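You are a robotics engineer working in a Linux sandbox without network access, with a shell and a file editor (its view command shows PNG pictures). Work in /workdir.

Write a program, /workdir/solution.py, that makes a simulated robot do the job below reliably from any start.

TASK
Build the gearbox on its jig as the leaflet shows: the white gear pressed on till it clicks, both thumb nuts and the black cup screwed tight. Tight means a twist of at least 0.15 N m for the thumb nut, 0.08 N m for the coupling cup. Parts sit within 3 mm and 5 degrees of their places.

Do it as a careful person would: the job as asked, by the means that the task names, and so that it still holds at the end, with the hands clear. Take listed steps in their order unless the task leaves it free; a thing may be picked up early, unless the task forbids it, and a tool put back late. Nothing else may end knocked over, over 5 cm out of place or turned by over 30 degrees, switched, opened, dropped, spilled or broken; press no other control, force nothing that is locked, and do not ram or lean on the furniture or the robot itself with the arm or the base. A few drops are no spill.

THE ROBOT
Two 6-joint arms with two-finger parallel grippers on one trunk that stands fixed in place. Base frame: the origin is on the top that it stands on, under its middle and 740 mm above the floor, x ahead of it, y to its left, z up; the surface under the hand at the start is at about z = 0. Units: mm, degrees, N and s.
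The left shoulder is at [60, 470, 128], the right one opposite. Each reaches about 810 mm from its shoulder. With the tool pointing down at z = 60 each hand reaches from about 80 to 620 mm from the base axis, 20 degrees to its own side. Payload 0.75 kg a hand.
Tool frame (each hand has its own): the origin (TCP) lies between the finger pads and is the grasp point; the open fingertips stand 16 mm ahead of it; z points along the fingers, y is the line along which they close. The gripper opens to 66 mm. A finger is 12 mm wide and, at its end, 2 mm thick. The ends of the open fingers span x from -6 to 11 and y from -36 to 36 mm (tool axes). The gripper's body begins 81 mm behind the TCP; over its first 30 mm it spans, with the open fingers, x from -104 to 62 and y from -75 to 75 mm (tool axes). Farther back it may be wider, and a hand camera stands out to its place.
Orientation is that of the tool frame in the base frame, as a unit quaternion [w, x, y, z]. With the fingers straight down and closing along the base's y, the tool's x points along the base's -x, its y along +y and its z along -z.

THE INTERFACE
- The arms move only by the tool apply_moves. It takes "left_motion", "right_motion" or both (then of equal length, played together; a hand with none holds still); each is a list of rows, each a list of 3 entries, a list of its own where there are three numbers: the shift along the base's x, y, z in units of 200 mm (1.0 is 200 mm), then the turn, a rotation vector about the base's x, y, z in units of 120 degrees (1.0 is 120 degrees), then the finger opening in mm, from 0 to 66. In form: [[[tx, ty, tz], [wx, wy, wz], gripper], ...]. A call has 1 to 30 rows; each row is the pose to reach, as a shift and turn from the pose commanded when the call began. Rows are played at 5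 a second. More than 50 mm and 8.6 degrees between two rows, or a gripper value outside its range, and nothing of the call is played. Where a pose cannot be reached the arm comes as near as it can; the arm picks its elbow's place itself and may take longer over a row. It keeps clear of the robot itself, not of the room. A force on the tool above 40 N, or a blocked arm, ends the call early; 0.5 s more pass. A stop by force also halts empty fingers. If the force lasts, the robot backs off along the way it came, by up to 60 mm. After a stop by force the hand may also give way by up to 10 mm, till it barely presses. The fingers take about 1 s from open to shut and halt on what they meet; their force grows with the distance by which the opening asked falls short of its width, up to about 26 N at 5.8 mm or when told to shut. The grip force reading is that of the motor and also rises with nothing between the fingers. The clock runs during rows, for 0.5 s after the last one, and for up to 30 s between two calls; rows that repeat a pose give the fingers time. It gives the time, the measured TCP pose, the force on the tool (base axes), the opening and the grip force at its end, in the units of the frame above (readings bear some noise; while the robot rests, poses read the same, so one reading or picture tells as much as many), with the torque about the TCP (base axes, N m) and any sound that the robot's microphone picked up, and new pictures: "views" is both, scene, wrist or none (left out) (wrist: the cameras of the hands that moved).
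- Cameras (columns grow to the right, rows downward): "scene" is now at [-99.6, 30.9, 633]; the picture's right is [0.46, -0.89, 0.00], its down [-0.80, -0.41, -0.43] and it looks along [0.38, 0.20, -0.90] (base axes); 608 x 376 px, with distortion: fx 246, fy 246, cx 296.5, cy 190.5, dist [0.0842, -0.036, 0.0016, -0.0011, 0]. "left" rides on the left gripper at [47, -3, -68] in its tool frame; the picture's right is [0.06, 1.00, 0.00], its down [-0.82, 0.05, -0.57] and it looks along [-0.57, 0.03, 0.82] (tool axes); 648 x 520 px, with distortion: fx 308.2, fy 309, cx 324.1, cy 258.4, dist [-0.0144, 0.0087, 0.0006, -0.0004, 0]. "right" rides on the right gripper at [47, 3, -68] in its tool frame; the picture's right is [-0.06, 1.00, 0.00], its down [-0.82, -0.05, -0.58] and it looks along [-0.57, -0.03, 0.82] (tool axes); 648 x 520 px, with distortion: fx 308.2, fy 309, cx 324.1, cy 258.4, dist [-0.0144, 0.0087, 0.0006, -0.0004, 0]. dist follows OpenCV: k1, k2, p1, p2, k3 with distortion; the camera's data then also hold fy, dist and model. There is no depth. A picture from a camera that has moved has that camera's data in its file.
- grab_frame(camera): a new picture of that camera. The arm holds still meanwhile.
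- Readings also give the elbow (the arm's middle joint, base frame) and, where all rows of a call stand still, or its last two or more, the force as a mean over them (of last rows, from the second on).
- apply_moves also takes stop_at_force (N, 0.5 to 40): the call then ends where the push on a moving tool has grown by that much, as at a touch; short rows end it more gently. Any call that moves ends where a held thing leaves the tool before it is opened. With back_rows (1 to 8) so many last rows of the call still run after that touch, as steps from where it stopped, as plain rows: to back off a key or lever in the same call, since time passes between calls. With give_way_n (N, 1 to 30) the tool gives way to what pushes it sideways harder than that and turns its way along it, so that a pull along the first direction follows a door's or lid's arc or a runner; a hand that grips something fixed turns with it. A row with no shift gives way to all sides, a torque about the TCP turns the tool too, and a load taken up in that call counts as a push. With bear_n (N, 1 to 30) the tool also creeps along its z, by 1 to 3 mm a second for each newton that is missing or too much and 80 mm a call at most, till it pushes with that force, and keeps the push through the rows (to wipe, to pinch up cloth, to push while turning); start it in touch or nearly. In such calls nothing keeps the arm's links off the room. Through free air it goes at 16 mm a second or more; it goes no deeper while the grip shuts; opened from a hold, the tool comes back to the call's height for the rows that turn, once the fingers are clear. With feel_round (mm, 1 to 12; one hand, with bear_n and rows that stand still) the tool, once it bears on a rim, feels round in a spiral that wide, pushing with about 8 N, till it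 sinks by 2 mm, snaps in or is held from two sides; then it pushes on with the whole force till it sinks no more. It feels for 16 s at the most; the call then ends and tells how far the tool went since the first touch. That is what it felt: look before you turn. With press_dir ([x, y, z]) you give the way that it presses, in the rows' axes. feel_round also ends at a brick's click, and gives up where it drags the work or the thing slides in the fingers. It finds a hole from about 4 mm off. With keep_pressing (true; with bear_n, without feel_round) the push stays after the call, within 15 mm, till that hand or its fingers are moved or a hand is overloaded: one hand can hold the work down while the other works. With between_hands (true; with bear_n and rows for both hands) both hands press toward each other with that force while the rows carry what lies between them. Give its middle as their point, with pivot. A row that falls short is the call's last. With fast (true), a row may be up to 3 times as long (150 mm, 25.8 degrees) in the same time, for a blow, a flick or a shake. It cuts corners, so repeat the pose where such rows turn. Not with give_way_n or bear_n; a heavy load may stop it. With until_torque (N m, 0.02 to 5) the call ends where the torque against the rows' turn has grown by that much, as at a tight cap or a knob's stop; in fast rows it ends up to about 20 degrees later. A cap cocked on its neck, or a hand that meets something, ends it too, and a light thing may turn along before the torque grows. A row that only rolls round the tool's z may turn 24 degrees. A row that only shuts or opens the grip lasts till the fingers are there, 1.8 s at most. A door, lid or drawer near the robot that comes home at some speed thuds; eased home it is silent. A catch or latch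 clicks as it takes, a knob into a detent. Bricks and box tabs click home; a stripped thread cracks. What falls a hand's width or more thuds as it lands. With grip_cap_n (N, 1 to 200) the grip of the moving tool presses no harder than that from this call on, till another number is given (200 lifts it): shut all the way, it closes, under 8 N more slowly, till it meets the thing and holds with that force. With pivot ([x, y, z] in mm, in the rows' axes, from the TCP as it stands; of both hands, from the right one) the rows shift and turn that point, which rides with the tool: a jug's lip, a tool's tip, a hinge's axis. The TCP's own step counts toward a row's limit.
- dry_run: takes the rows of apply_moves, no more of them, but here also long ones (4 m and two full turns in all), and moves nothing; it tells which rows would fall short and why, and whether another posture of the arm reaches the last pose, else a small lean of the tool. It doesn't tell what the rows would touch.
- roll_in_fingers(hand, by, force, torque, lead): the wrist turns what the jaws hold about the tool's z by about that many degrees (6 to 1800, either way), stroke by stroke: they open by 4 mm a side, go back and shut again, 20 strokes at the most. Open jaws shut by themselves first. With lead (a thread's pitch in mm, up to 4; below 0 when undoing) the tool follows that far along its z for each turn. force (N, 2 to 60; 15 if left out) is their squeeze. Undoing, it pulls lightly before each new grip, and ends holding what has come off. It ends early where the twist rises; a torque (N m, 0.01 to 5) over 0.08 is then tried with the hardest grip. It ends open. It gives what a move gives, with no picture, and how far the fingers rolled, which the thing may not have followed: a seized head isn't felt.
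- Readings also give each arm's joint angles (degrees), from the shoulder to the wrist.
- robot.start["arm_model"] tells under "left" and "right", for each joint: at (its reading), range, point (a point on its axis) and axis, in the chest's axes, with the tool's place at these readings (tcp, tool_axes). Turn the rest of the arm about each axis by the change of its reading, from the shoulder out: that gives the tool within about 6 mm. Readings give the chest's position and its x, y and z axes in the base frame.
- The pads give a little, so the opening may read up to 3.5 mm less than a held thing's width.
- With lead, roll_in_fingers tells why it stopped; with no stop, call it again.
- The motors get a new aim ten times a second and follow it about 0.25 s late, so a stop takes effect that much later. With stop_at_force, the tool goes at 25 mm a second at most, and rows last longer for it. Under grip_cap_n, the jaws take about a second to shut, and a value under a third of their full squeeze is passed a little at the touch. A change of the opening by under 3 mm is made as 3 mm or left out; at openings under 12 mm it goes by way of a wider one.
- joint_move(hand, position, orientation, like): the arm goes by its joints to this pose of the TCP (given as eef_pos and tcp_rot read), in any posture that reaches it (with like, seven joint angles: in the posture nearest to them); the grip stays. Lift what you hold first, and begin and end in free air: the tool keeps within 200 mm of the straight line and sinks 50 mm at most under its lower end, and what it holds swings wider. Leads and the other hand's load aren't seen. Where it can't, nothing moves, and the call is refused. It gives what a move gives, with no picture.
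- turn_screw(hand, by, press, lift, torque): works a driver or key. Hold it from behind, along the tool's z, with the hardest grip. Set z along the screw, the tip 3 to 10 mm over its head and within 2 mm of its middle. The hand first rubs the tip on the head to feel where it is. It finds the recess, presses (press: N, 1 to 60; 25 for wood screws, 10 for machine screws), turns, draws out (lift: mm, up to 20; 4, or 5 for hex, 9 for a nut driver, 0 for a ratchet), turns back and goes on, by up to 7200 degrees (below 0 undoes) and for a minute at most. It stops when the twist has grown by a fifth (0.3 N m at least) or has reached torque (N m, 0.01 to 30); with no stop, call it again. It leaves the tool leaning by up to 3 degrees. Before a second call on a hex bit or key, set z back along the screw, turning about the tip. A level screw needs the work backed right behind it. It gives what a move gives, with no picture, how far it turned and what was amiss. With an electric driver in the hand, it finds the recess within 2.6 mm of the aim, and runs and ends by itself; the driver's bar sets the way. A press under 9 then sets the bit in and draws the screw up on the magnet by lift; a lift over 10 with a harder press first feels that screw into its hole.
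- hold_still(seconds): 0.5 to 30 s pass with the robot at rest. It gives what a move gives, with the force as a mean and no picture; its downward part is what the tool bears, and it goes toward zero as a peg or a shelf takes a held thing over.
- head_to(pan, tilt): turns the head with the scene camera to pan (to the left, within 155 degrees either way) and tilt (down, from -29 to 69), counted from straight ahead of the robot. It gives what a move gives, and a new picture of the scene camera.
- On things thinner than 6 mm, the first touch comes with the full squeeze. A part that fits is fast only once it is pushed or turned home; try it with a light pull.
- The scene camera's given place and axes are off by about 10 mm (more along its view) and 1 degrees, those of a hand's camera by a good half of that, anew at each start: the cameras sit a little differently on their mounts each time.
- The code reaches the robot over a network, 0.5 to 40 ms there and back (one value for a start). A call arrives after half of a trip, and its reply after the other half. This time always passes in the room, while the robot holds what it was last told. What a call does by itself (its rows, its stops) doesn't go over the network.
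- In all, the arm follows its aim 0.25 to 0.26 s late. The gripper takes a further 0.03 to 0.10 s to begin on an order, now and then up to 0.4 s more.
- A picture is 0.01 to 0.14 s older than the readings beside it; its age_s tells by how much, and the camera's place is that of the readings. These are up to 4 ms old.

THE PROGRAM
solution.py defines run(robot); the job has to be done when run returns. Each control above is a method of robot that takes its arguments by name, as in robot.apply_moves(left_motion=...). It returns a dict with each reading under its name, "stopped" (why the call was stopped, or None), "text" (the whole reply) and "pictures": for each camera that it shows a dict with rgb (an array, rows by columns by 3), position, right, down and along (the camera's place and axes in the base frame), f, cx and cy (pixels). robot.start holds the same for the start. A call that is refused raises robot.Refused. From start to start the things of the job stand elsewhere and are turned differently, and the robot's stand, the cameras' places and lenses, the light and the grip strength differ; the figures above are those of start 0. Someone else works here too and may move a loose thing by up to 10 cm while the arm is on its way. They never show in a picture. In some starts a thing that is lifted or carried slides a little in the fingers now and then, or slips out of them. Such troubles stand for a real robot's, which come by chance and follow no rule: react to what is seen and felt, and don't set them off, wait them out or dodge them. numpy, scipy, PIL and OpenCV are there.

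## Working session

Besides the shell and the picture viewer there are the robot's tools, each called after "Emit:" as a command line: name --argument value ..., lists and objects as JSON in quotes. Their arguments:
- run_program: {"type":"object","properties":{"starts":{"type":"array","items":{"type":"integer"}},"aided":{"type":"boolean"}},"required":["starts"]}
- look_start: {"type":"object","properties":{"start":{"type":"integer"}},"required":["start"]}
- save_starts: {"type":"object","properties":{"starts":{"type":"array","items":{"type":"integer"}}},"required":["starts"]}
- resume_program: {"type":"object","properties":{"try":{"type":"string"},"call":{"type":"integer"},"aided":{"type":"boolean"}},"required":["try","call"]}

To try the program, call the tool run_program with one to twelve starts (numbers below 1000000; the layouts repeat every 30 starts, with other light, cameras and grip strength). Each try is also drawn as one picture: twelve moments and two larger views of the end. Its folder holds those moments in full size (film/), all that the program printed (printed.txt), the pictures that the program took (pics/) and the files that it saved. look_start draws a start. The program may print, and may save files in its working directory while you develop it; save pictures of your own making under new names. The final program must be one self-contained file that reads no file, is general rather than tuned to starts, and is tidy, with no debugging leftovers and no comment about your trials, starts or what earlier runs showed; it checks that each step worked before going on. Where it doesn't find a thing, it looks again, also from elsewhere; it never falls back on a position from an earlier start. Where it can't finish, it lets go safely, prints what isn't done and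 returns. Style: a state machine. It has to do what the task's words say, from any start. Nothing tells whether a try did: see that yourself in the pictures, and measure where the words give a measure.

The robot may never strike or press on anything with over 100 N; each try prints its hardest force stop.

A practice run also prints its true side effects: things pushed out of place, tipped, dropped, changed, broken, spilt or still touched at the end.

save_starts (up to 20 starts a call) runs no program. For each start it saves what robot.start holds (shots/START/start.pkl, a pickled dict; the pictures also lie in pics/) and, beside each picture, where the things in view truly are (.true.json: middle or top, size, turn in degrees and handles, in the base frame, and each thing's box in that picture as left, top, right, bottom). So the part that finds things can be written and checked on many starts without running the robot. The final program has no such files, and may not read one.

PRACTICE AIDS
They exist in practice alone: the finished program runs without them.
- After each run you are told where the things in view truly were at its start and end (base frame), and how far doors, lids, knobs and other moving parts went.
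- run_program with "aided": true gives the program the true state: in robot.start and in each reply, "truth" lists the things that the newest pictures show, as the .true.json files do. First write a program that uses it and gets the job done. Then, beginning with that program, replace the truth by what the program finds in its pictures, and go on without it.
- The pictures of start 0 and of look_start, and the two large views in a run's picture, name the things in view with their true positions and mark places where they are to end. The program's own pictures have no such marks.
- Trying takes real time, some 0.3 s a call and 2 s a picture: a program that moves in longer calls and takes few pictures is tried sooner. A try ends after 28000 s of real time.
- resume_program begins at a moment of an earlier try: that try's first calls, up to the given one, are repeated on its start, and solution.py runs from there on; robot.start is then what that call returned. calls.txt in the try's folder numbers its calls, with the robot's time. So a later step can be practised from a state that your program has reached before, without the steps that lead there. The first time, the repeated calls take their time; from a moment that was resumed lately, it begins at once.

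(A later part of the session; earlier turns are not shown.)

```bash
cd /workdir && wc -l src/*.py && cat src/60_job.py
```

```text
  144 src/10_geometry.py
  275 src/20_vision.py
   55 src/30_jig.py
  178 src/35_parts.py
  144 src/37_find.py
  291 src/40_arm.py
   82 src/50_plan.py
  579 src/60_job.py
 1748 total
# ---------------------------------------------------------------- the job

class Step:
    """A part and its seat on the jig.

    Each gate is a height over the seat at which the part meets a hole or a pin, with the height
    under which it has surely gone through. A threaded part has a pitch and a torque.
    """

    def __init__(self, name, kind, y, z, gates, pitch=0.0, torque=0.0):
        self.name, self.kind, self.seat = name, kind, pose((0, y, z))
        self.gates, self.pitch, self.torque = gates, pitch, torque


STEPS = [
    Step("lower output bearing", BEARING, OUTPUT_Y, 16, [(4, 2.7)]),
    Step("lower input bearing", BEARING, INPUT_Y, 16, [(4, 2.7)]),
    Step("output shaft", OUTPUT_SHAFT, OUTPUT_Y, 13, [(11, 4)]),
    Step("input shaft", INPUT_SHAFT, INPUT_Y, 13, [(12.5, 4)]),
    Step("bridge", BRIDGE, np.mean(POSTS_Y), 46, [(43, 39), (22.3, 13)]),
    Step("first thumb nut", NUT, POSTS_Y[0], 54, [(14.3, 10)], pitch=1.0, torque=0.15),
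    Step("second thumb nut", NUT, POSTS_Y[1], 54, [(14.3, 10)], pitch=1.0, torque=0.15),
    Step("upper output bearing", BEARING, OUTPUT_Y, 54, [(16, 11), (4, 2.7)]),
    Step("upper input bearing", BEARING, INPUT_Y, 54, [(35, 31), (19, 14), (4, 2.7)]),
    Step("spacer", SPACER, INPUT_Y, 62, [(27, 23), (11, 5)]),
    Step("white gear", GEAR, INPUT_Y, 70, [(19, 7)]),
    Step("black cup", CUP, INPUT_Y, 79, [(10, 7.5)], pitch=1.25, torque=0.08),
]
BENCH = ((0, 620), (-320, 700))
PARKED = {"left": pose((300, 540, 260), pointing_down(-30)),
          "right": pose((330, -470, 260), pointing_down(30))}
# Views of the bench: place, yaw and pitch of the tool.
BENCH_VIEWS = {
    "left": [((380, 470, 280), 70, 0), ((430, 530, 280), 0, -10), ((400, 330, 280), 0, -10),
             ((400, 140, 250), -35, 0), ((330, 190, 300), -90, 0), ((210, 150, 280), -130, 0),
             ((240, 370, 280), -170, 0), ((350, 610, 300), -90, -5), ((330, 400, 310), -90, 0)],
    "right": [((420, -310, 290), 45, 0), ((330, -330, 280), 90, 0), ((190, -240, 280), 130, 0),
              ((290, -110, 280), 90, 10), ((400, -180, 250), 45, 0), ((300, -130, 280), -50, -5)]}
# Views of the jig: the tool's yaw, the bearing and size of its lean, and the least distance.
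JIG_VIEWS = {
    "left": [(-170, 0, 0, 215), (-130, -100, 16, 225), (-90, -40, -13, 240), (-90, -90, 8, 200),
             (-40, -85, -14, 215), (0, -30, 16, 210), (40, 40, -5, 220)],
    "right": [(70, 70, 28, 400), (130, 95, 42, 320), (10, 45, 42, 320), (-40, 80, 45, 260),
              (-70, 85, 42, 240)]}


class Job:
    """The state machine. Each state is a method that returns the next, or None at the end."""

    def __init__(self, robot):
        self.robot = robot
        self.left, self.right = Arm(robot, "left"), Arm(robot, "right")
        self.arm = self.right
        self.jig, self.surveyed = None, False
        self.steps, self.loose, self.fitted, self.stands = list(STEPS), [], [], []
        self.part, self.held, self.fastened = None, None, False
        self.visits = Counter()

    def run(self):
        state = self.survey
        while state and self.visits[state] < 12:
            self.visits[state] += 1
            note(self, state)  #DBG
            try:
                state = state()
            except (Setback, self.robot.Refused) as setback:
                print(f"{self.step.name}: {setback}")
                say("SETBACK", setback)  #DBG
                state = self.recover
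        self.finish()

    # ---- what is known

    @property
    def step(self):
        return self.steps[0]

    @property
    def seat(self):
        return self.jig @ self.step.seat

    def things(self):
        """Everything on the bench but the part that is being worked on."""
        return [(self.jig, JIG_SOLIDS), *self.stands,
                *(part.body for part in self.fitted + self.loose if part is not self.part)]

    def obstacles(self, spot):
        """What a hand at this spot has to keep clear of."""
        near = [body for body in self.things() if norm(body[0][:2, 3] - spot[:2]) < 260]
        return [*near, *ROBOT_BODIES, back_wall(max(self.jig[0, 3] + 155, spot[0] + 22))]

    def at_hand(self, kind):
        return [part for part in self.loose if part.kind is kind]

    def take_stock(self, views, area):
        """Replaces what is known of the loose parts in an area by what these views show."""
        hiding = [(self.jig, JIG_SOLIDS), *(part.body for part in self.fitted), *ROBOT_BODIES]
        self.loose = [part for part in self.loose if not inside(area, part.spot)
                      or len(nearest_views(part.spot, views, hiding)) < 4]
        for kind, needed in Counter(step.kind for step in self.steps).items():
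            missing = needed - len(self.at_hand(kind))
            if missing:
                self.loose += find_parts(kind, missing, views, area, hiding, self.loose + self.fitted,
                                         thorough=self.surveyed and kind is self.step.kind)
        self.stands = self.stands or [(pose((*part.spot[:2], 0), self.jig[:3, :3]), STAND_SOLIDS)
                                      for part in self.at_hand(INPUT_SHAFT)]
        for part in self.loose: say(" have", *versus(self, part))  #DBG

    def look_at_jig(self):
        """A view whose pose is corrected by where it shows the jig."""
        view, part = self.arm.look(), self.part
        bodies = [other.body for other in self.fitted]
        bodies.append(part.body if self.held is None else (view.tool @ self.held, part.kind.solids))
        spread, reaches = np.array([0.7, 0.7, 0.4, 0.15, 0.15, 0.2]), (3, 2, 1.5)
        if self.arm is self.right:
            spread, reaches = 4 * spread, (6, 4, *reaches)
        fit = Fit([view], jig_outline, nudged(self.jig), spread, reaches, None, JIG_SOLIDS, bodies)
        if fit.support > 0.45:
            view.correction = self.jig @ inverse(fit.pose)
        say(" jig", fit.x, fit.support, fit.share)  #DBG
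        return view

    def check_hold(self, view):
        """Makes sure that the part is between the fingers and sees how it lies there."""
        kind = self.part.kind
        if not kind.fills(self.arm.gap):
            raise Setback(f"the fingers stand at {self.arm.gap} mm")
        fit = fit_held(view, kind, self.held)
        say(" held", self.arm.gap, gap_between(self.held, inverse(view.tool) @ fit.pose)[:5].round(1), fit.support, *versus(self, Part(kind, fit.pose))); keep(fit)  #DBG
        if fit.support > LIKELY:
            self.held = inverse(view.tool) @ fit.pose

    # ---- moving about

    def use(self, arm):
        """Lets this arm have the bench."""
        if arm is not self.arm:
            self.travel(PARKED[self.arm.side])
            self.arm = arm

    def travel(self, goal, opening=None):
        """Goes to the goal over everything on the way, and no higher with a part in hand."""
        arm = self.arm
        points, bodies = hand_points(arm.opening), [] if self.jig is None else self.things()
        if self.held is not None:
            points = np.vstack([hand_points(arm.gap), apply(self.held, self.part.kind.corners)])
        elif self.part:
            bodies.append(self.part.body)

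        def clear(tool, least_lift):
            outside = apply(tool, points)
            lift = (skyline(outside, bodies, 25) + 18 - outside[:, 2]).max()
            return shifted(tool, max(lift, least_lift) * UP)

        way = arm.way(arm.tool, goal, 25)
        lifted = [clear(tool, 0 if self.held is None else -60) for tool in way[:-1]]
        arm.move(clear(arm.tool, 0), *lifted, clear(goal, 0), goal, opening=opening)

    def look_from(self, tool):
        self.travel(tool, OPEN)
        return self.arm.look()

    def look_over_bench(self, arm, turned):
        self.use(arm)
        tools = [pose(place, pitched(yaw + turned, pitch))
                 for place, yaw, pitch in BENCH_VIEWS[arm.side]]
        return [self.look_from(tool) for tool in tools if arm.reaches(tool)]

    def look_round(self, spot, turned):
        """Views of a spot from four sides, by the nearer arm."""
        arm = min((self.left, self.right),
                  key=lambda arm: norm(spot - SHOULDERS[arm.side]) - 100 * (arm is self.arm))
        self.use(arm)
        bearing, obstacles, views = heading(spot - SHOULDERS[arm.side]), self.obstacles(spot), []
        for yaw in bearing + turned + np.array([-135, -45, 45, 135]):
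            for lean in (0, 15, -15, 30, -30):
                tool = viewpoint(arm, spot, pointing_down(yaw, lean_toward(bearing, lean)), 270)
                if awkwardness(arm, tool, OPEN, obstacles) < 5:
                    views.append(self.look_from(tool))
                    break
        return views

    def calibrate(self, views):
        """Finds the errors of the arm in use from more views of the jig; gives the jig's pose."""
        arm, first = self.arm, find_jig(views)
        if first is None:
            raise Setback("the jig isn't in view")
        calibration = Calibration(arm, flat_pose(*first.pose[:2, 3], heading(first.pose[:3, 0])))
        calibration.add_fingers(views)
        calibration.add_sight(first)
        for yaw, bearing, lean, least in JIG_VIEWS[arm.side]:
            axes = pointing_down(yaw, lean_toward(bearing, lean))
            for distance in range(least, 500, 20):
                tool = viewpoint(arm, apply(calibration.jig, BASE_TOP * UP), axes, distance)
                if arm.reaches(tool):
                    views.append(self.look_from(tool))
                    calibration.add_jig(views[-1])
                    break
        calibration.add_fingers(views)
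        say(" cal", len(calibration.sights), calibration.fingers is not None, np.median(abs(calibration.misses(calibration.x))), calibration.x)  #DBG
        if len(calibration.sights) < 4:
            raise Setback("the jig isn't seen clearly")
        return calibration.jig

    # ---- taking and leaving

    def poised(self, grasp, margin):
        """The grasp drawn back until the fingertips are that far from the part."""
        nearest = apply(inverse(grasp) @ self.part.pose, self.part.kind.corners)[:, 2].min()
        return grasp @ pose((nearest - TIP - margin) * UP)

    def grasps(self, part):
        """Costs and (part, arm, tool axes, opening) of the ways to take a part."""
        self.part, kind = part, part.kind
        obstacles = [*self.obstacles(part.spot), part.body]
        for axes in grasp_axes(part):
            tool = grasp_pose(part, axes)
            held = inverse(tool) @ part.pose
            slant, end_on = slant_of(held), kind is INPUT_SHAFT and held[0, 2] > 0.1
            for arm in (self.left, self.right):
                detour = 15 * (arm is self.right or slant > kind.slant)
                detour += 0.15 * slant + max(0.0, slant - STEEPEST) + 16 * end_on
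                for opening in (kind.width + 16, kind.width + 8):
                    cost = awkwardness(arm, tool, opening, obstacles) + detour
                    yield cost, (part, arm, axes, opening)

    def look_closely(self):
        """Tells whether the part is where it was, and places it more exactly."""
        view, part = self.arm.look(), self.part
        turned = 6 if part.kind is BRIDGE or not upright(part.pose) else 0.1
        fits = [fit_part([view], part.kind, part.pose @ flat_pose(0, 0, spin), (8, 8, 0.5),
                         (0.5, 0.5, turned), bodies=self.things())
                for spin in ((0, 180) if part.kind is BRIDGE else [0])]
        fit = max(fits, key=lambda fit: fit.support + 0.08 * (fit is fits[0]))
        say(" close", [(f.x[:6].round(1), round(f.support, 2)) for f in fits], *versus(self, Part(part.kind, fit.pose))); keep(fit)  #DBG
        if fit.support > LIKELY:
            part.pose = fit.pose
        return fit.support > LIKELY

    def grasp(self, axes, opening):
        """Closes the fingers on the part, coming from just above it."""
        arm, part = self.arm, self.part
        grasp = grasp_pose(part, axes)
        above = self.poised(grasp, 5)
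        arm.move(above, opening=opening, rest=2)
        arm.settle(above, 2.0, tries=3)
        if norm(above[:3, 3] - grasp[:3, 3]) > 12:
            arm.move(grasp @ pose(-3 * UP), step=8)
        arm.settle(grasp, 0.9, tries=6)
        if norm(gap_between(grasp, arm.tool)[:3]) > 3:
            raise Setback("the fingers don't get down beside the part")
        say(" grasp", gap_between(grasp, arm.tool)[:3])  #DBG
        arm.grip(0)
        self.held = squared(inverse(arm.tool) @ part.pose)
        self.loose.remove(part)

    def let_go(self):
        arm = self.arm
        self.part.pose, self.held = arm.tool @ self.held, None
        arm.grip(self.part.kind.width + 8)
        arm.move(self.poised(arm.tool, 8), step=8)

    def seating(self):
        """Costs and yaws of the ways for the left hand to fit the part as it is held."""
        kind, obstacles = self.step.kind, self.obstacles(self.seat[:3, 3])
        for yaw in range(-180, 180, 30):
            tool = carrying(kind, self.held, shifted(self.seat, 5 * UP), yaw)
            yield awkwardness(self.left, tool, kind.width + 8, obstacles) - tool[1, 0], yaw

    def carry_on(self):
        """The state for the part in hand: to its seat if it fits as it is held."""
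        fits = (self.arm is self.left and slant_of(self.held) <= self.step.kind.slant
                and self.visits[self.fit] < 5 * (1 + self.visits[self.set_down])
                and min(self.seating())[0] < np.inf)
        return self.fit if fits else self.set_down

    def hold_gear(self):
        """Keeps the input shaft from turning, with the right hand on the white gear."""
        arm, gear = self.right, apply(self.seat, -4.5 * UP)
        stretch = (gear - apply(arm.base, SHOULDERS["right"]))[:2]

        def toward(short, pitch=70):
            """The hand comes from the side as far as its reach allows, to keep the wrist bent."""
            bearing = heading(stretch) + np.interp(norm(stretch) - short, (720, 800), (20, 4))
            axes = pointing_down(bearing + 180, lean_toward(bearing, pitch))
            return pose(gear - short * direction(bearing) - axes @ (4, 0, TIP), axes)

        self.travel(shifted(self.left.tool, (0, 60, 40)))
        self.arm = arm
        try:
            self.travel(shifted(toward(80, 60), 90 * UP), OPEN)
            arm.move(shifted(toward(40), 25 * UP), step=10)
            gear = apply(inverse(self.look_at_jig().correction), gear)
            arm.settle(shifted(toward(25), 3 * UP), 2, tries=3)
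            short = next((mm for mm in range(16) if arm.joints_for(toward(mm))[1] < 69.5), 16)
            goal = toward(short)
            arm.move(goal, step=4, rest=2)
            say(" reach", gap_between(goal, arm.tool)[:3])  #DBG
            arm.move(shifted(goal, (goal - arm.tool)[2, 3] * UP), rest=2)
            arm.grip(0, 15)
            say(" hold", short, gap_between(goal, arm.tool)[:3], arm.joints, arm.gap)  #DBG
        finally:
            self.arm = self.left
        if not GEAR.width - 3 - short < arm.gap < GEAR.width + 3:
            raise Setback("the right hand has missed the gear")

    def free_gear(self):
        arm = self.right
        if self.arm is self.left and norm(arm.tool[:3, 3] - self.jig[:3, 3]) < 250:
            arm.grip(OPEN)
            back = arm.tool @ pose(-35 * UP)
            arm.move(shifted(back, 10 * UP), step=10)
            arm.move(shifted(back @ pose(-40 * UP), 70 * UP), PARKED["right"])

    # ---- the states

    def survey(self):
        """Measures both arms against the jig and finds the parts."""
        self.right.base = np.eye(4)
        seen = []
        for arm in (self.left, self.right):
            views = self.look_over_bench(arm, 10 * (self.visits[self.survey] - 1))
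            jig = self.calibrate(views)
            self.jig = jig if arm is self.left else self.jig
            arm.base = self.jig @ inverse(jig)
            seen += views
        self.use(self.left)
        self.take_stock(seen, BENCH)
        self.surveyed = True
        return self.pick

    def search(self):
        """Looks round the spot where the part was last, and then over the whole bench."""
        turned = (0, 20, -20)[(self.visits[self.search] - 1) % 3]
        if self.part:
            self.loose = [part for part in self.loose if part is not self.part]
            spot = self.part.spot * (1, 1, 0)
            views = self.look_round(spot, turned)
            self.part = None
            if views:
                self.take_stock(views, [(value - 160, value + 160) for value in spot[:2]])
        if not self.at_hand(self.step.kind):
            self.visits["bench"] += 1
            if self.visits["bench"] > 3:
                print(f"{self.step.name}: not found")
                return None
            views = self.look_over_bench(self.right, turned) + self.look_over_bench(self.left, turned)
            self.take_stock(views + self.look_round(self.jig[:3, 3], turned), BENCH)
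        return self.pick

    def pick(self):
        """Takes a part for this step after a close look; one that lies on something goes first."""
        parts = self.at_hand(self.step.kind)
        if not parts:
            return self.search
        highest = max(part.spot[2] for part in parts)
        options = [(cost + 60 * max(0.0, SURE - part.support), grasp) for part in parts
                   if part.spot[2] > highest - 3 for cost, grasp in self.grasps(part)]
        self.part, arm, axes, opening = cheapest(options, "no hand gets at the part")
        self.use(arm)
        say(" plan", arm.side, arm.stance(grasp_pose(self.part, axes)).round(), opening, *versus(self, self.part))  #DBG
        self.travel(self.poised(grasp_pose(self.part, axes), 25), OPEN)
        if not self.look_closely():
            print(f"{self.step.name}: the part isn't where it was")
            return self.search
        self.grasp(min(grasp_axes(self.part), key=lambda other: norm(other - axes)), opening)
        arm.move(shifted(arm.tool, 20 * UP), step=8)
        self.check_hold(arm.look())
        return self.carry_on()

    def set_down(self):
        """Lays the held part on a free spot, as upright as it can, for the left hand to take."""
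        arm, kind, held = self.arm, self.part.kind, self.held
        spots = grid(np.arange(170, 400, 15), np.arange(-60, 500, 15), [6])
        room = distances(spots, self.things() + ROBOT_BODIES).clip(None, kind.radius + 45)
        strain = sum(abs(norm(spots - SHOULDERS[side], axis=1) - 400).clip(120)
                     for side in (arm.side, "left"))
        merit = room - 0.5 * strain - 0.05 * norm(spots - arm.tool[:3, 3], axis=1)
        pitch = min(range(-STEEPEST, STEEPEST + 1),
                    key=lambda pitch: tilt_of(pitched(0, pitch) @ held[:3, :3]))
        edges = np.linspace(kind.corners, np.roll(kind.corners, 2, 0), 9).reshape(-1, 3)
        outside = np.vstack([apply(held, kind.corners), hand_points(kind.width)])
        options = []
        for rank, spot in enumerate(spots[np.argsort(-merit)[:12]]):
            obstacles = self.obstacles(spot)
            for yaw in range(0, 360, 15):
                tool = pose(spot, pitched(yaw, pitch))
                tool = shifted(tool, (0.7 - apply(tool, outside)[:, 2].min()) * UP)
                crowding = max(0.0, 25 - distances(apply(tool @ held, edges), obstacles).min())
                cost = awkwardness(arm, tool, kind.width + 16, obstacles)
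                options.append((cost + 0.5 * crowding + 0.2 * rank, tool))
        tool = cheapest(options, "there is no room to lay the part down")
        say(" down", arm.stance(tool), tool[:3, 3], tilt_of(tool @ held))  #DBG
        self.travel(shifted(tool, 8 * UP))
        arm.settle(shifted(tool, 4 * UP), 1.5, tries=3)
        arm.dip(apply(arm.tool, TIP * UP)[2] - apply(tool, TIP * UP)[2])
        self.let_go()
        if not upright(self.part.pose):
            return self.search
        self.part.pose = kind.resting(self.part.spot, heading(self.part.pose[:3, 0]))
        self.loose.append(self.part)
        return self.pick

    def fit(self):
        """Carries the part over its seat, feels it through each gate and lets go."""
        arm, step, seat = self.left, self.step, self.seat
        yaw = cheapest(self.seating(), "the hand doesn't get at the seat")
        widening = 0.4 * min(self.visits[self.fit] - 1, 3)

        def over(height):
            return carrying(step.kind, self.held, shifted(seat, height * UP), yaw)

        def height():
            return (arm.tool @ self.held - seat)[2, 3]

        def feel(reach, rows):
            arm.scribble(seat[:3, 3], self.held[:3, 3], reach, rows)
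            say(" scr ", gap_between(seat, arm.tool @ self.held)[:3], arm.force)  #DBG
            if step.kind in (INPUT_SHAFT, OUTPUT_SHAFT):
                self.check_hold(arm.look())
                if tilt_of(arm.tool @ self.held) > 7:
                    raise Setback("the shaft has swung in the fingers")

        self.travel(over(step.gates[0][0] + 10))
        arm.settle(over(step.gates[0][0] + 7), 2.0, tries=3)
        view = self.look_at_jig()
        self.check_hold(view)
        if tilt_of(view.tool @ self.held) > 8:
            return self.carry_on()
        seat = inverse(view.correction) @ seat
        for entry, through in step.gates:
            if height() > entry + 2:
                twist = 0.3 if step.kind is BRIDGE else 2
                arm.settle(over(entry + 2.5), 0.7, self.held[:3, 3], twist, tries=5)
                say(" over", entry, gap_between(seat, arm.tool @ self.held)[:3])  #DBG
                arm.dip(3.5)
                say(" dip ", gap_between(seat, arm.tool @ self.held)[:3], arm.force)  #DBG
            for reach in (1.0, 1.6, 2.2, 2.8):
                if height() > max(through, entry - 3):
                    feel(reach + widening, 20)
            for _ in range(4):
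                if through < height() < entry - 3:
                    feel(0, 12)
            if height() > through + 1:
                raise Setback("the part doesn't go down")
        self.let_go()
        return self.check

    def check(self):
        """Sees from two sides whether the part sits in its place."""
        arm, step, seat, kind = self.left, self.step, self.seat, self.step.kind
        axes = pointing_down(arm.stance(arm.tool)[3])
        arm.move(pose(seat[:3, 3] + (kind.height + 60) * UP, axes), opening=OPEN)
        views = [self.look_at_jig()]
        self.travel(viewpoint(arm, seat[:3, 3], pitched(-20, 20), 175))
        views.append(self.look_at_jig())
        fit = best_of(fit_part(views, kind, shifted(seat, lift * UP), (2, 2, 3), (5, 5, 0.5),
                               bodies=self.things())
                      for lift in np.arange(0, step.gates[0][0] + 2, 2.5))
        offset, tilt = (fit.pose - seat)[:3, 3], tilt_of(fit.pose)
        aside, high = norm(offset[:2]), offset[2]
        say(" check", offset, tilt, fit.support, *versus(self, Part(kind, fit.pose))); keep(fit)  #DBG
        if fit.support < 0.57:
            print(f"{step.name}: the part isn't at its seat")
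            return self.search
        self.part.pose = fit.pose
        in_line = aside < 2 and tilt < 9 and high < step.gates[-1][1] + 2
        home = in_line and high < 1.4 and (tilt < 3 or kind not in (BEARING, BRIDGE))
        if home and (self.fastened or not (step.pitch or kind is GEAR)):
            return self.advance
        if in_line and step.pitch:
            return self.screw
        if in_line and kind in (GEAR, BEARING) and (self.fastened or self.visits["presses"] < 2):
            return self.press
        print(f"{step.name}: {high:.1f} mm high, {aside:.1f} mm aside, {tilt:.0f} degrees askew")
        self.visits["presses"] = 0
        self.loose.append(self.part)
        return self.pick

    def advance(self):
        """Counts the step as done."""
        self.fitted.append(Part(self.step.kind, self.seat))
        self.steps.pop(0)
        self.part, self.fastened, self.left.heard = None, False, ""
        self.visits.clear()
        return self.pick if self.steps else None

    def press(self):
        """Pushes the part home with the fingertips: a bearing lightly, the gear till it clicks."""
        arm, kind, tips = self.left, self.step.kind, (4, 0, TIP)

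        def over(height):
            axes = pointing_down(-90)
            return pose(apply(self.seat, (kind.height + height) * UP) - axes @ tips, axes)

        self.visits["presses"] += 1
        self.travel(over(14), 20)
        arm.settle(over(6), 0.8, tips, 3)
        for force in (8, 14, 20, 24, 28, 32) if kind is GEAR else (5, 10):
            if "snap" not in arm.heard:
                arm.bear(over(1.5), force, tips)
                say(" press", force, gap_between(over(0), arm.tool), arm.force, arm.heard)  #DBG
        arm.bear(over(3), 0, tips, rows=3)
        arm.move(over(25), step=10)
        self.fastened = "snap" in arm.heard
        return self.check

    def screw(self):
        """Turns the part down its thread, stroke by stroke, till it withstands the torque."""
        arm, step, kind = self.left, self.step, self.step.kind
        height = self.part.pose[2, 3] - self.seat[2, 3]
        axes = pointing_down(heading(self.seat[:3, 3] - SHOULDERS["left"]) + 155)

        def wound_back(height):
            tips = apply(self.seat, (max(height, 0) + kind.tips_at) * UP)
            return pose(tips - axes @ (PAD_X, 0, TIP), axes)

        if kind is CUP:
            self.hold_gear()
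        self.travel(wound_back(height + kind.height), kind.width + 12)
        arm.settle(wound_back(height + kind.height), 2, twist=5, tries=3)
        self.fastened, resisted = False, False
        for _ in range(16):
            arm.settle(wound_back(height), 1.4, twist=5, tries=4)
            arm.grip(0, 20 if kind is CUP and not resisted else 200)
            if not kind.fills(arm.gap):
                raise Setback("the fingers have missed the part")
            near = resisted or height < 1.6 * step.pitch
            self.fastened = near and arm.tighten(step.torque, 8 if resisted else 4)
            if near: say(" proof", self.fastened, torques())  #DBG
            if not self.fastened:
                start = arm.joints[5]  #DBG
                arm.twist(140 - arm.joints[5], step.pitch, not near, until_torque=1.4 * step.torque)
                height -= step.pitch * (arm.joints[5] + 155) / 360
                resisted = bool(arm.reply["stopped"])
                say(" stroke", arm.joints[5] - start, height, arm.gap, apply(inverse(self.seat) @ arm.tool, (PAD_X, 0, TIP)), arm.torque, arm.force, resisted, arm.heard, arm.reply["right_finger_gap"])  #DBG
                if resisted:
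                    arm.tighten(step.torque, 8)
                    say(" tight", torques())  #DBG
            arm.grip(kind.width + 7)
            if self.fastened:
                break
            arm.twist(-155 - arm.joints[5], fast=True)
        arm.move(shifted(arm.tool, 45 * UP), step=8)
        self.free_gear()
        return self.check

    def recover(self):
        """Backs off after a setback and goes on from what is still in hand."""
        arm = self.arm
        if self.held is not None and not self.part.kind.fills(arm.gap):
            self.part.pose, self.held = self.part.kind.resting(arm.tool[:3, 3]), None
        if self.held is None:
            arm.grip(min(max(arm.opening, arm.gap + 8), OPEN))
        arm.move(shifted(arm.tool, 30 * UP), step=8)
        if not self.surveyed:
            return self.survey
        if self.held is not None:
            return self.carry_on()
        self.free_gear()
        at_seat = (arm is self.left and self.part and self.part not in self.loose
                   and norm((self.part.pose - self.seat)[:2, 3]) < 15)
        return self.check if at_seat else self.search

    def finish(self):
        """Lays down what is still held, takes the hands clear and tells what is left."""
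        endings = [self.set_down] * (self.held is not None) + [self.free_gear] * self.surveyed
        for ending in [*endings, lambda: self.travel(PARKED[self.arm.side])]:
            try:
                ending()
            except (Setback, self.robot.Refused) as setback:
                print(setback)
        left = ", ".join(step.name for step in self.steps)
        print(f"Not done: {left}" if left else "The gearbox is built.")


def run(robot):
    return debug(robot)  #DBG
    Job(robot).run()
```

```bash
cd /workdir && cat src/10_geometry.py src/20_vision.py
```

```text
from collections import Counter

import cv2
import numpy as np
from scipy.spatial import ConvexHull
from scipy.spatial.transform import Rotation


# ---------------------------------------------------------------- geometry

UP = np.array([0.0, 0.0, 1.0])
inverse = np.linalg.inv
norm = np.linalg.norm


def turn(vector):
    """Rotation matrix of a rotation vector in degrees."""
    return cv2.Rodrigues(np.radians(np.asarray(vector, float)))[0]


def turn_vector(matrix):
    return Rotation.from_matrix(matrix).as_rotvec(degrees=True)


def pose(position=(0, 0, 0), rotation=None):
    frame = np.eye(4)
    frame[:3, 3] = position
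    if rotation is not None:
        frame[:3, :3] = rotation
    return frame


def flat_pose(x, y, yaw=0.0, z=0.0):
    return pose((x, y, z), turn(yaw * UP))


def apply(frame, points):
    return np.asarray(points, float) @ frame[:3, :3].T + frame[:3, 3]


def shifted(frame, by):
    return pose(by) @ frame


def gap_between(start, end):
    """The shift and the turn from one pose to another."""
    return np.r_[end[:3, 3] - start[:3, 3], turn_vector(end[:3, :3] @ start[:3, :3].T)]


def unit(vector):
    return vector / max(norm(vector), 1e-9)


def wrap(angle):
    return (angle + 180) % 360 - 180


def heading(vector):
    return np.degrees(np.arctan2(vector[1], vector[0]))


def direction(angle):
    return np.array([np.cos(np.radians(angle)), np.sin(np.radians(angle)), 0.0])


def swing(start, end):
    """Rotation vector of the shortest turn from one direction to another."""
    axis = np.cross(start, end)
    return unit(axis) * np.degrees(np.arctan2(norm(axis), np.dot(start, end)))


def tilt_of(frame):
    return norm(swing(UP, frame[:3, 2]))


def upright(frame):
    """Whether the frame's z is about plumb, either way up."""
    return abs(frame[2, 2]) > 0.99


def pointing_down(yaw, lean=(0, 0, 0)):
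    """Tool axes with the camera looking toward yaw, leaned by a rotation vector."""
    return turn(lean) @ turn(yaw * UP) @ np.diag([-1.0, 1.0, -1.0])


def lean_toward(bearing, angle):
    """The lean that swings the fingertips toward a bearing."""
    return -angle * direction(bearing + 90)


def grid(*axes):
    return np.stack(np.meshgrid(*axes, indexing="ij"), -1).reshape(-1, len(axes)).astype(float)


def jacobian(function, x, step=1e-3):
    base = function(x)
    return base, np.stack([(function(x + step * e) - base) / step for e in np.eye(len(x))], -1)


class Solid:
    """A convex body, kept as its corners and its bounding planes."""

    def __init__(self, corners):
        self.corners = np.asarray(corners, float)
        self.planes = np.unique(ConvexHull(self.corners).equations.round(5), axis=0)

    def distance(self, points):
        """How far each point is outside, at least."""
        return (points @ self.planes[:, :3].T + self.planes[:, 3]).max(1)

    def hides(self, points, eye):
        """Which points have this body between them and the eye."""
        start = points @ self.planes[:, :3].T + self.planes[:, 3]
        slope = eye @ self.planes[:, :3].T + self.planes[:, 3] - start
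        crossing = -start / np.where(abs(slope) < 1e-9, 1e-9, slope)
        enter = np.where(slope < 0, crossing, 0).max(1).clip(0)
        leave = np.where(slope >= 0, crossing, 1).min(1).clip(None, 1)
        return (leave - enter) * norm(eye - points, axis=1) > 0.5


def box(x, y, z):
    return Solid(grid(x, y, z))


def cylinder(radius, bottom, top, at=(0, 0)):
    rim = [np.add(at, radius * direction(a)[:2]) for a in range(0, 360, 20)]
    return Solid([(*p, z) for p in rim for z in (bottom, top)])


def distances(points, bodies):
    """How far each point is from the nearest of some (pose, solids) bodies."""
    return np.min([solid.distance(apply(inverse(frame), points))
                   for frame, solids in bodies for solid in solids], axis=0)


def skyline(points, bodies, margin):
    """The height of the bodies under each point, each ringed by a margin and a slope."""
    top = np.zeros(len(points))
    for frame, solids in bodies:
        for solid in solids:
            heights = apply(frame, solid.corners)[:, 2]
            level = apply(inverse(frame), points * (1, 1, 0) + heights.mean() * UP)
            top = np.maximum(top, heights.max() - 1.5 * (solid.distance(level) - margin).clip(0))
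    return top
# ---------------------------------------------------------------- pictures and outlines
# An outline is an array with a row for each sample: point, tangent and contrast.
# Seen from the camera, the inside lies to the left of the tangent.

ANY, DARK, LIGHT, BLUE, NOT_BLUE, RED, NOT_RED, YELLOW, GREY, DULL, CRIMSON = range(11)
CONTRASTS = np.array([
    [0, 0, 0], [0.5, 0.5, 0.3], [-0.5, -0.5, -0.3], [1.2, 0, -0.8], [-1.2, 0, 0.8],
    [-1.3, 1.3, 0], [1.3, -1.3, 0], [-0.4, -0.4, 1.5], [1.2, 0, -1.2], [1.2, -0.3, -0.3],
    [-0.85, 1.3, 0],
], np.float32)
FAINTEST_EDGE = 7.0
TIP = 15.5
PAD_X = 3.0


def samples(points, tangents, contrast):
    return np.column_stack([points, np.broadcast_to(tangents, np.shape(points)),
                            np.full(len(points), contrast)])


def line(start, end, contrast, count):
    start, end = np.asarray(start, float), np.asarray(end, float)
    share = (np.arange(count)[:, None] + 1) / (count + 1)
    return samples(start + share * (end - start), unit(end - start), contrast)


def ring(radius, z, contrast, count, at=(0, 0)):
    angle = np.arange(count) * 2 * np.pi / count
    cos, sin = np.cos(angle), np.sin(angle)
    points = np.column_stack([at[0] + radius * cos, at[1] + radius * sin, np.full(count, z)])
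    return samples(points, np.column_stack([-sin, cos, 0 * cos]), contrast)


def rectangle(x, y, z, contrast, spacing):
    corners = np.array([(x[0], y[0], z), (x[1], y[0], z), (x[1], y[1], z), (x[0], y[1], z)])
    return np.vstack([line(a, b, contrast, max(2, int(norm(b - a) / spacing)))
                      for a, b in zip(corners, np.roll(corners, -1, 0))])


def facing(outline, eye):
    """Which samples of a level outline top a wall that the eye can see."""
    return ((eye - outline[:, :3]) * np.cross(outline[:, 3:6], UP)).sum(1) > 0


def either_side(outline, eye):
    """A level outline, run the other way round where the eye is under it."""
    outline = outline.copy()
    outline[outline[:, 2] > eye[2], 3:6] *= -1
    return outline


def near_half(outline, eye):
    return ((eye - outline[:, :3]) * outline[:, :3])[:, :2].sum(1) > 0


def silhouette(top, bottom, eye, in_front=facing):
    """The outer edge of a prism's two ends, from the outline of its top."""
    wall, foot = in_front(top, eye), top.copy()
    foot[:, 2] = bottom
    return either_side(np.vstack([top[wall != (eye[2] > top[:, 2])], foot[wall != (eye[2] < bottom)]]), eye)


def end_face(top, bottom, eye):
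    """The marks on whichever end is turned to the eye."""
    slant = 0.2 * norm(eye[:2])
    return either_side(np.vstack([top[eye[2] > top[:, 2] + slant], bottom[eye[2] < bottom[:, 2] - slant]]), eye)


def both_ends(top, bottom, eye):
    foot = top.copy()
    foot[:, 2] = bottom
    return end_face(top, foot, eye)


def flanks(radius, bottom, top, contrast, count, eye, at=(0, 0)):
    """The two sides of an upright cylinder."""
    toward = eye[:2] - at
    if norm(toward) < 1.5 * radius:
        return np.zeros((0, 7))
    half = np.degrees(np.arccos(radius / norm(toward)))
    right, left = (at + radius * direction(heading(toward) + s * half)[:2] for s in (1, -1))
    return np.vstack([line((*right, bottom), (*right, top), contrast, count),
                      line((*left, top), (*left, bottom), contrast, count)])


def drum(radius, bottom, top, contrast, count, eye, at=(0, 0)):
    return np.vstack([silhouette(ring(radius, top, contrast, count, at), bottom, eye),
                      flanks(radius, bottom, top, contrast, int((top - bottom) / 3), eye, at)])


def finger_outline(gap):
    corners = np.array([(14.2, 12.7, -10), (9.2, 1.95, 15), (9.2, 0, 15), (-0.7, 0, 15.1),
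                        (-16.9, 4.5, -29.9)]) + (0, gap / 2, 0)
    edges = []
    for side in (-1, 1):
        for first, count in ((0, 14), (2, 5), (3, 14)):
            ends = corners[first:first + 2] * (1, side, 1)
            edges.append(line(*ends[::side], DARK, count))
    return np.vstack(edges)


def finger_solids(gap):
    blade = np.vstack([grid((-1.2, 9.9), (-0.2, 2.6), (15.6,)), grid((-29, 25), (6, 36), (-60,))])
    root = grid((-28, 30), (2.5, 50), (-60, -44))
    return [Solid((corners + (0, gap / 2, 0)) * (1, side, 1))
            for corners in (blade, root) for side in (-1, 1)]


class View:
    """A hand camera's picture with the joint angles at which it was taken."""

    def __init__(self, arm, picture, joints, gap):
        self.arm, self.picture, self.joints, self.gap = arm, picture, joints, gap
        self.rgb, self.correction = picture["rgb"], np.eye(4)
        self.size = np.array(self.rgb.shape[1::-1])
        self.focal = np.array([picture["f"], picture.get("fy", picture["f"])])
        self.centre = np.array([picture["cx"], picture["cy"]]) - 0.5
        self.distortion = np.asarray(picture.get("dist", np.zeros(5)), float)
        self.fingers = finger_solids(gap)

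    @property
    def tool(self):
        return self.correction @ self.arm.tool_at(self.joints)

    @property
    def camera(self):
        return self.tool @ self.arm.mount

    def pixels(self, points):
        """Projects points that are given in the camera's frame."""
        flat = (points[..., :2] / points[..., 2:].clip(1e-3)).clip(-3, 3)
        x, y = flat[..., 0], flat[..., 1]
        k1, k2, p1, p2 = self.distortion[:4]
        r = x * x + y * y
        gain = 1 + k1 * r + k2 * r * r
        return self.centre + self.focal * np.stack(
            [x * gain + 2 * p1 * x * y + p2 * (r + 2 * x * x),
             y * gain + p1 * (r + 2 * y * y) + 2 * p2 * x * y], -1)

    def project(self, points):
        return self.pixels(apply(inverse(self.camera), points))

    def on_plane(self, pixels, z):
        """Where the rays of these pixels meet the level z."""
        flat = (np.reshape(pixels, (-1, 1, 2)) - self.centre) / self.focal
        flat = cv2.undistortPoints(flat, np.eye(3), self.distortion).reshape(-1, 2)
        camera = self.camera
        rays = np.column_stack([flat, np.ones(len(flat))]) @ camera[:3, :3].T
        return camera[:3, 3] + rays * (z - camera[2, 3]) / rays[:, 2:].clip(None, -1e-3)

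    def sees(self, points, bodies=()):
        """Which points are in the picture and not behind the fingers or a (pose, solids) body."""
        pixels, eye = self.project(points), self.camera[:3, 3]
        seen = ((pixels > 3) & (pixels < self.size - 4)).all(1)
        for frame, solids in [(self.tool, self.fingers), *bodies]:
            back = inverse(frame)
            for solid in solids:
                seen &= ~solid.hides(apply(back, points), apply(back, eye))
        return seen

    def colours(self, pixels):
        """The colours at a two-dimensional array of pixel positions."""
        pixels = pixels.astype(np.float32)
        return cv2.remap(self.rgb, pixels[..., 0], pixels[..., 1], cv2.INTER_CUBIC,
                         borderMode=cv2.BORDER_REPLICATE).astype(np.float32)


def edge_strength(change, contrast):
    """How well each outward change of colour (sample, place, rgb) suits its sample."""
    contrast = contrast.astype(int)
    signed = np.einsum("spc,sc->sp", change, CONTRASTS[contrast])
    return np.where(contrast[:, None] == ANY, 0.7 * norm(change, axis=2), signed)


def trace(view, outline, frame):
    """Pixels and outward normals of an outline whose frame is given in the camera's."""
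    pixels = view.pixels(apply(frame, outline[:, :3]))
    along = view.pixels(apply(frame, outline[:, :3] + 0.1 * outline[:, 3:6])) - pixels
    along /= norm(along, axis=1)[:, None].clip(1e-9)
    return pixels, along[:, ::-1] * (-1, 1)


def edges_near(view, pixels, normals, contrast, reach):
    """Offsets along the normals and strengths of the edges near each sample."""
    steps = np.arange(-reach - 1, reach + 1.01, 0.5)
    across = pixels[:, None] + steps[None, :, None] * normals[:, None]
    along = (normals[:, ::-1] * (-1, 1))[:, None]
    profile = sum(view.colours(across + side * along) for side in (-1, 0, 1)) / 3
    strength = edge_strength(profile[:, 2:] - profile[:, :-2], contrast)
    before, here, after = strength[:, :-2], strength[:, 1:-1], strength[:, 2:]
    peak = (here >= before) & (here > after) & (here > FAINTEST_EDGE)
    bend = (before - 2 * here + after).clip(None, -1e-6)
    return steps[2:-2] + (0.25 * (before - after) / bend).clip(-0.5, 0.5), here * peak


class Fit:
    """Fits the parameters x of place(x), a pose, so that an outline lies on the edges in the views.

    outline_for(eye) gives the outline, spread the expected size of each parameter,
    and trials a set of parameters to begin the search from. Support is the share of the
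    visible outline that was found, and share the part of the outline that is visible.
    """

    def __init__(self, views, outline_for, place, spread, reaches, trials=None, solids=(), bodies=()):
        self.views, self.outline_for, self.place = views, outline_for, place
        self.solids, self.bodies = solids, bodies
        self.prior = np.diag(1 / np.square(np.asarray(spread, float)))
        self.x = np.zeros(len(spread))
        self.support, self.share, self.evidence = 0.0, 0.0, 0.0
        if trials is not None:
            self.search(np.pad(trials, ((0, 0), (0, len(spread) - trials.shape[1]))))
        for reach in reaches:
            self.refine(reach)
        self.pose = place(self.x)

    def linearised(self):
        """For each view the visible samples, their pixels, normals and motion with each parameter."""
        frame, slopes = jacobian(self.place, self.x)
        sights, shares = [], []
        for view in self.views:
            to_camera = inverse(view.camera)
            outline = self.outline_for(inverse(to_camera @ frame)[:3, 3])
            seen = view.sees(apply(frame, outline[:, :3]), [(frame, self.solids), *self.bodies])
            shares.append(seen.sum() / max(len(seen), 1))
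            if seen.sum() >= 8:
                pixels, normals = trace(view, outline[seen], to_camera @ frame)
                motion = [view.pixels(apply(to_camera @ (frame + 1e-3 * slope), outline[seen, :3])) - pixels
                          for slope in np.moveaxis(slopes, 2, 0)]
                sights.append((view, outline[seen], pixels, normals, 1e3 * np.stack(motion, -1)))
        self.share = np.mean(shares)
        return sights

    def search(self, trials):
        scores = [np.zeros((1, len(trials)))]
        for view, outline, pixels, normals, motion in self.linearised():
            places, step = pixels[:, None] + np.swapaxes(motion @ trials.T, 1, 2), 1.3 * normals[:, None]
            change = view.colours(places + step) - view.colours(places - step)
            scores.append(np.tanh(edge_strength(change, outline[:, 6]) / 50))
        score = np.vstack(scores).mean(0) - 0.004 * (trials @ self.prior * trials).sum(1)
        self.x = trials[np.argmax(score)].copy()

    def refine(self, reach):
        sights = [(outline, pixels, normals, motion, *edges_near(view, pixels, normals, outline[:, 6], reach))
                  for view, outline, pixels, normals, motion in self.linearised()]
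        if not sights:
            self.support, self.evidence = 0.0, 0.0
            return
        outline, pixels, normals, motion, offsets, strength = map(np.concatenate, zip(*sights))
        slopes = np.einsum("sck,sc->sk", motion, normals)
        rows, step = np.arange(len(outline)), np.zeros(len(self.x))
        for width in reach * np.array([0.8, 0.6, 0.45, 0.35, 0.3]):
            misses = offsets - (slopes @ step)[:, None]
            best = np.argmax(strength / (1 + (misses / (2 * width)) ** 2), axis=1)
            found, miss = offsets[rows, best], misses[rows, best]
            weight = 3 * np.tanh(strength[rows, best] / 25) / (1 + (miss / width) ** 2) ** 2
            certainty = slopes.T @ (slopes * weight[:, None]) + self.prior
            step = np.linalg.solve(certainty, slopes.T @ (weight * found) - self.prior @ self.x)
        self.x = self.x + step
        tolerance = (0.27 * norm(motion[..., :3], axis=(1, 2))).clip(0.9)
        hits = (strength[rows, best] > 0) & (abs(found - slopes @ step) < tolerance)
        self.support, self.evidence = hits.sum() / max(len(hits), 40), (hits - 0.4).sum()
        self.matches = [a[hits] for a in (outline[:, :3], pixels + found[:, None] * normals, normals)]
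        self.outline, self.hits, self.error, self.view = outline, hits, np.sqrt(np.diag(inverse(certainty))), self.views[0]  #DBG


def best_of(fits):
    return max(fits, key=lambda fit: fit.support)


def nudged(frame):
    """place(x) for a shift along the base's axes and a turn about the frame's origin."""
    def place(x):
        x = np.pad(x, (0, 6 - len(x)))
        return pose(frame[:3, 3] + x[:3], turn(x[3:]) @ frame[:3, :3])
    return place
```

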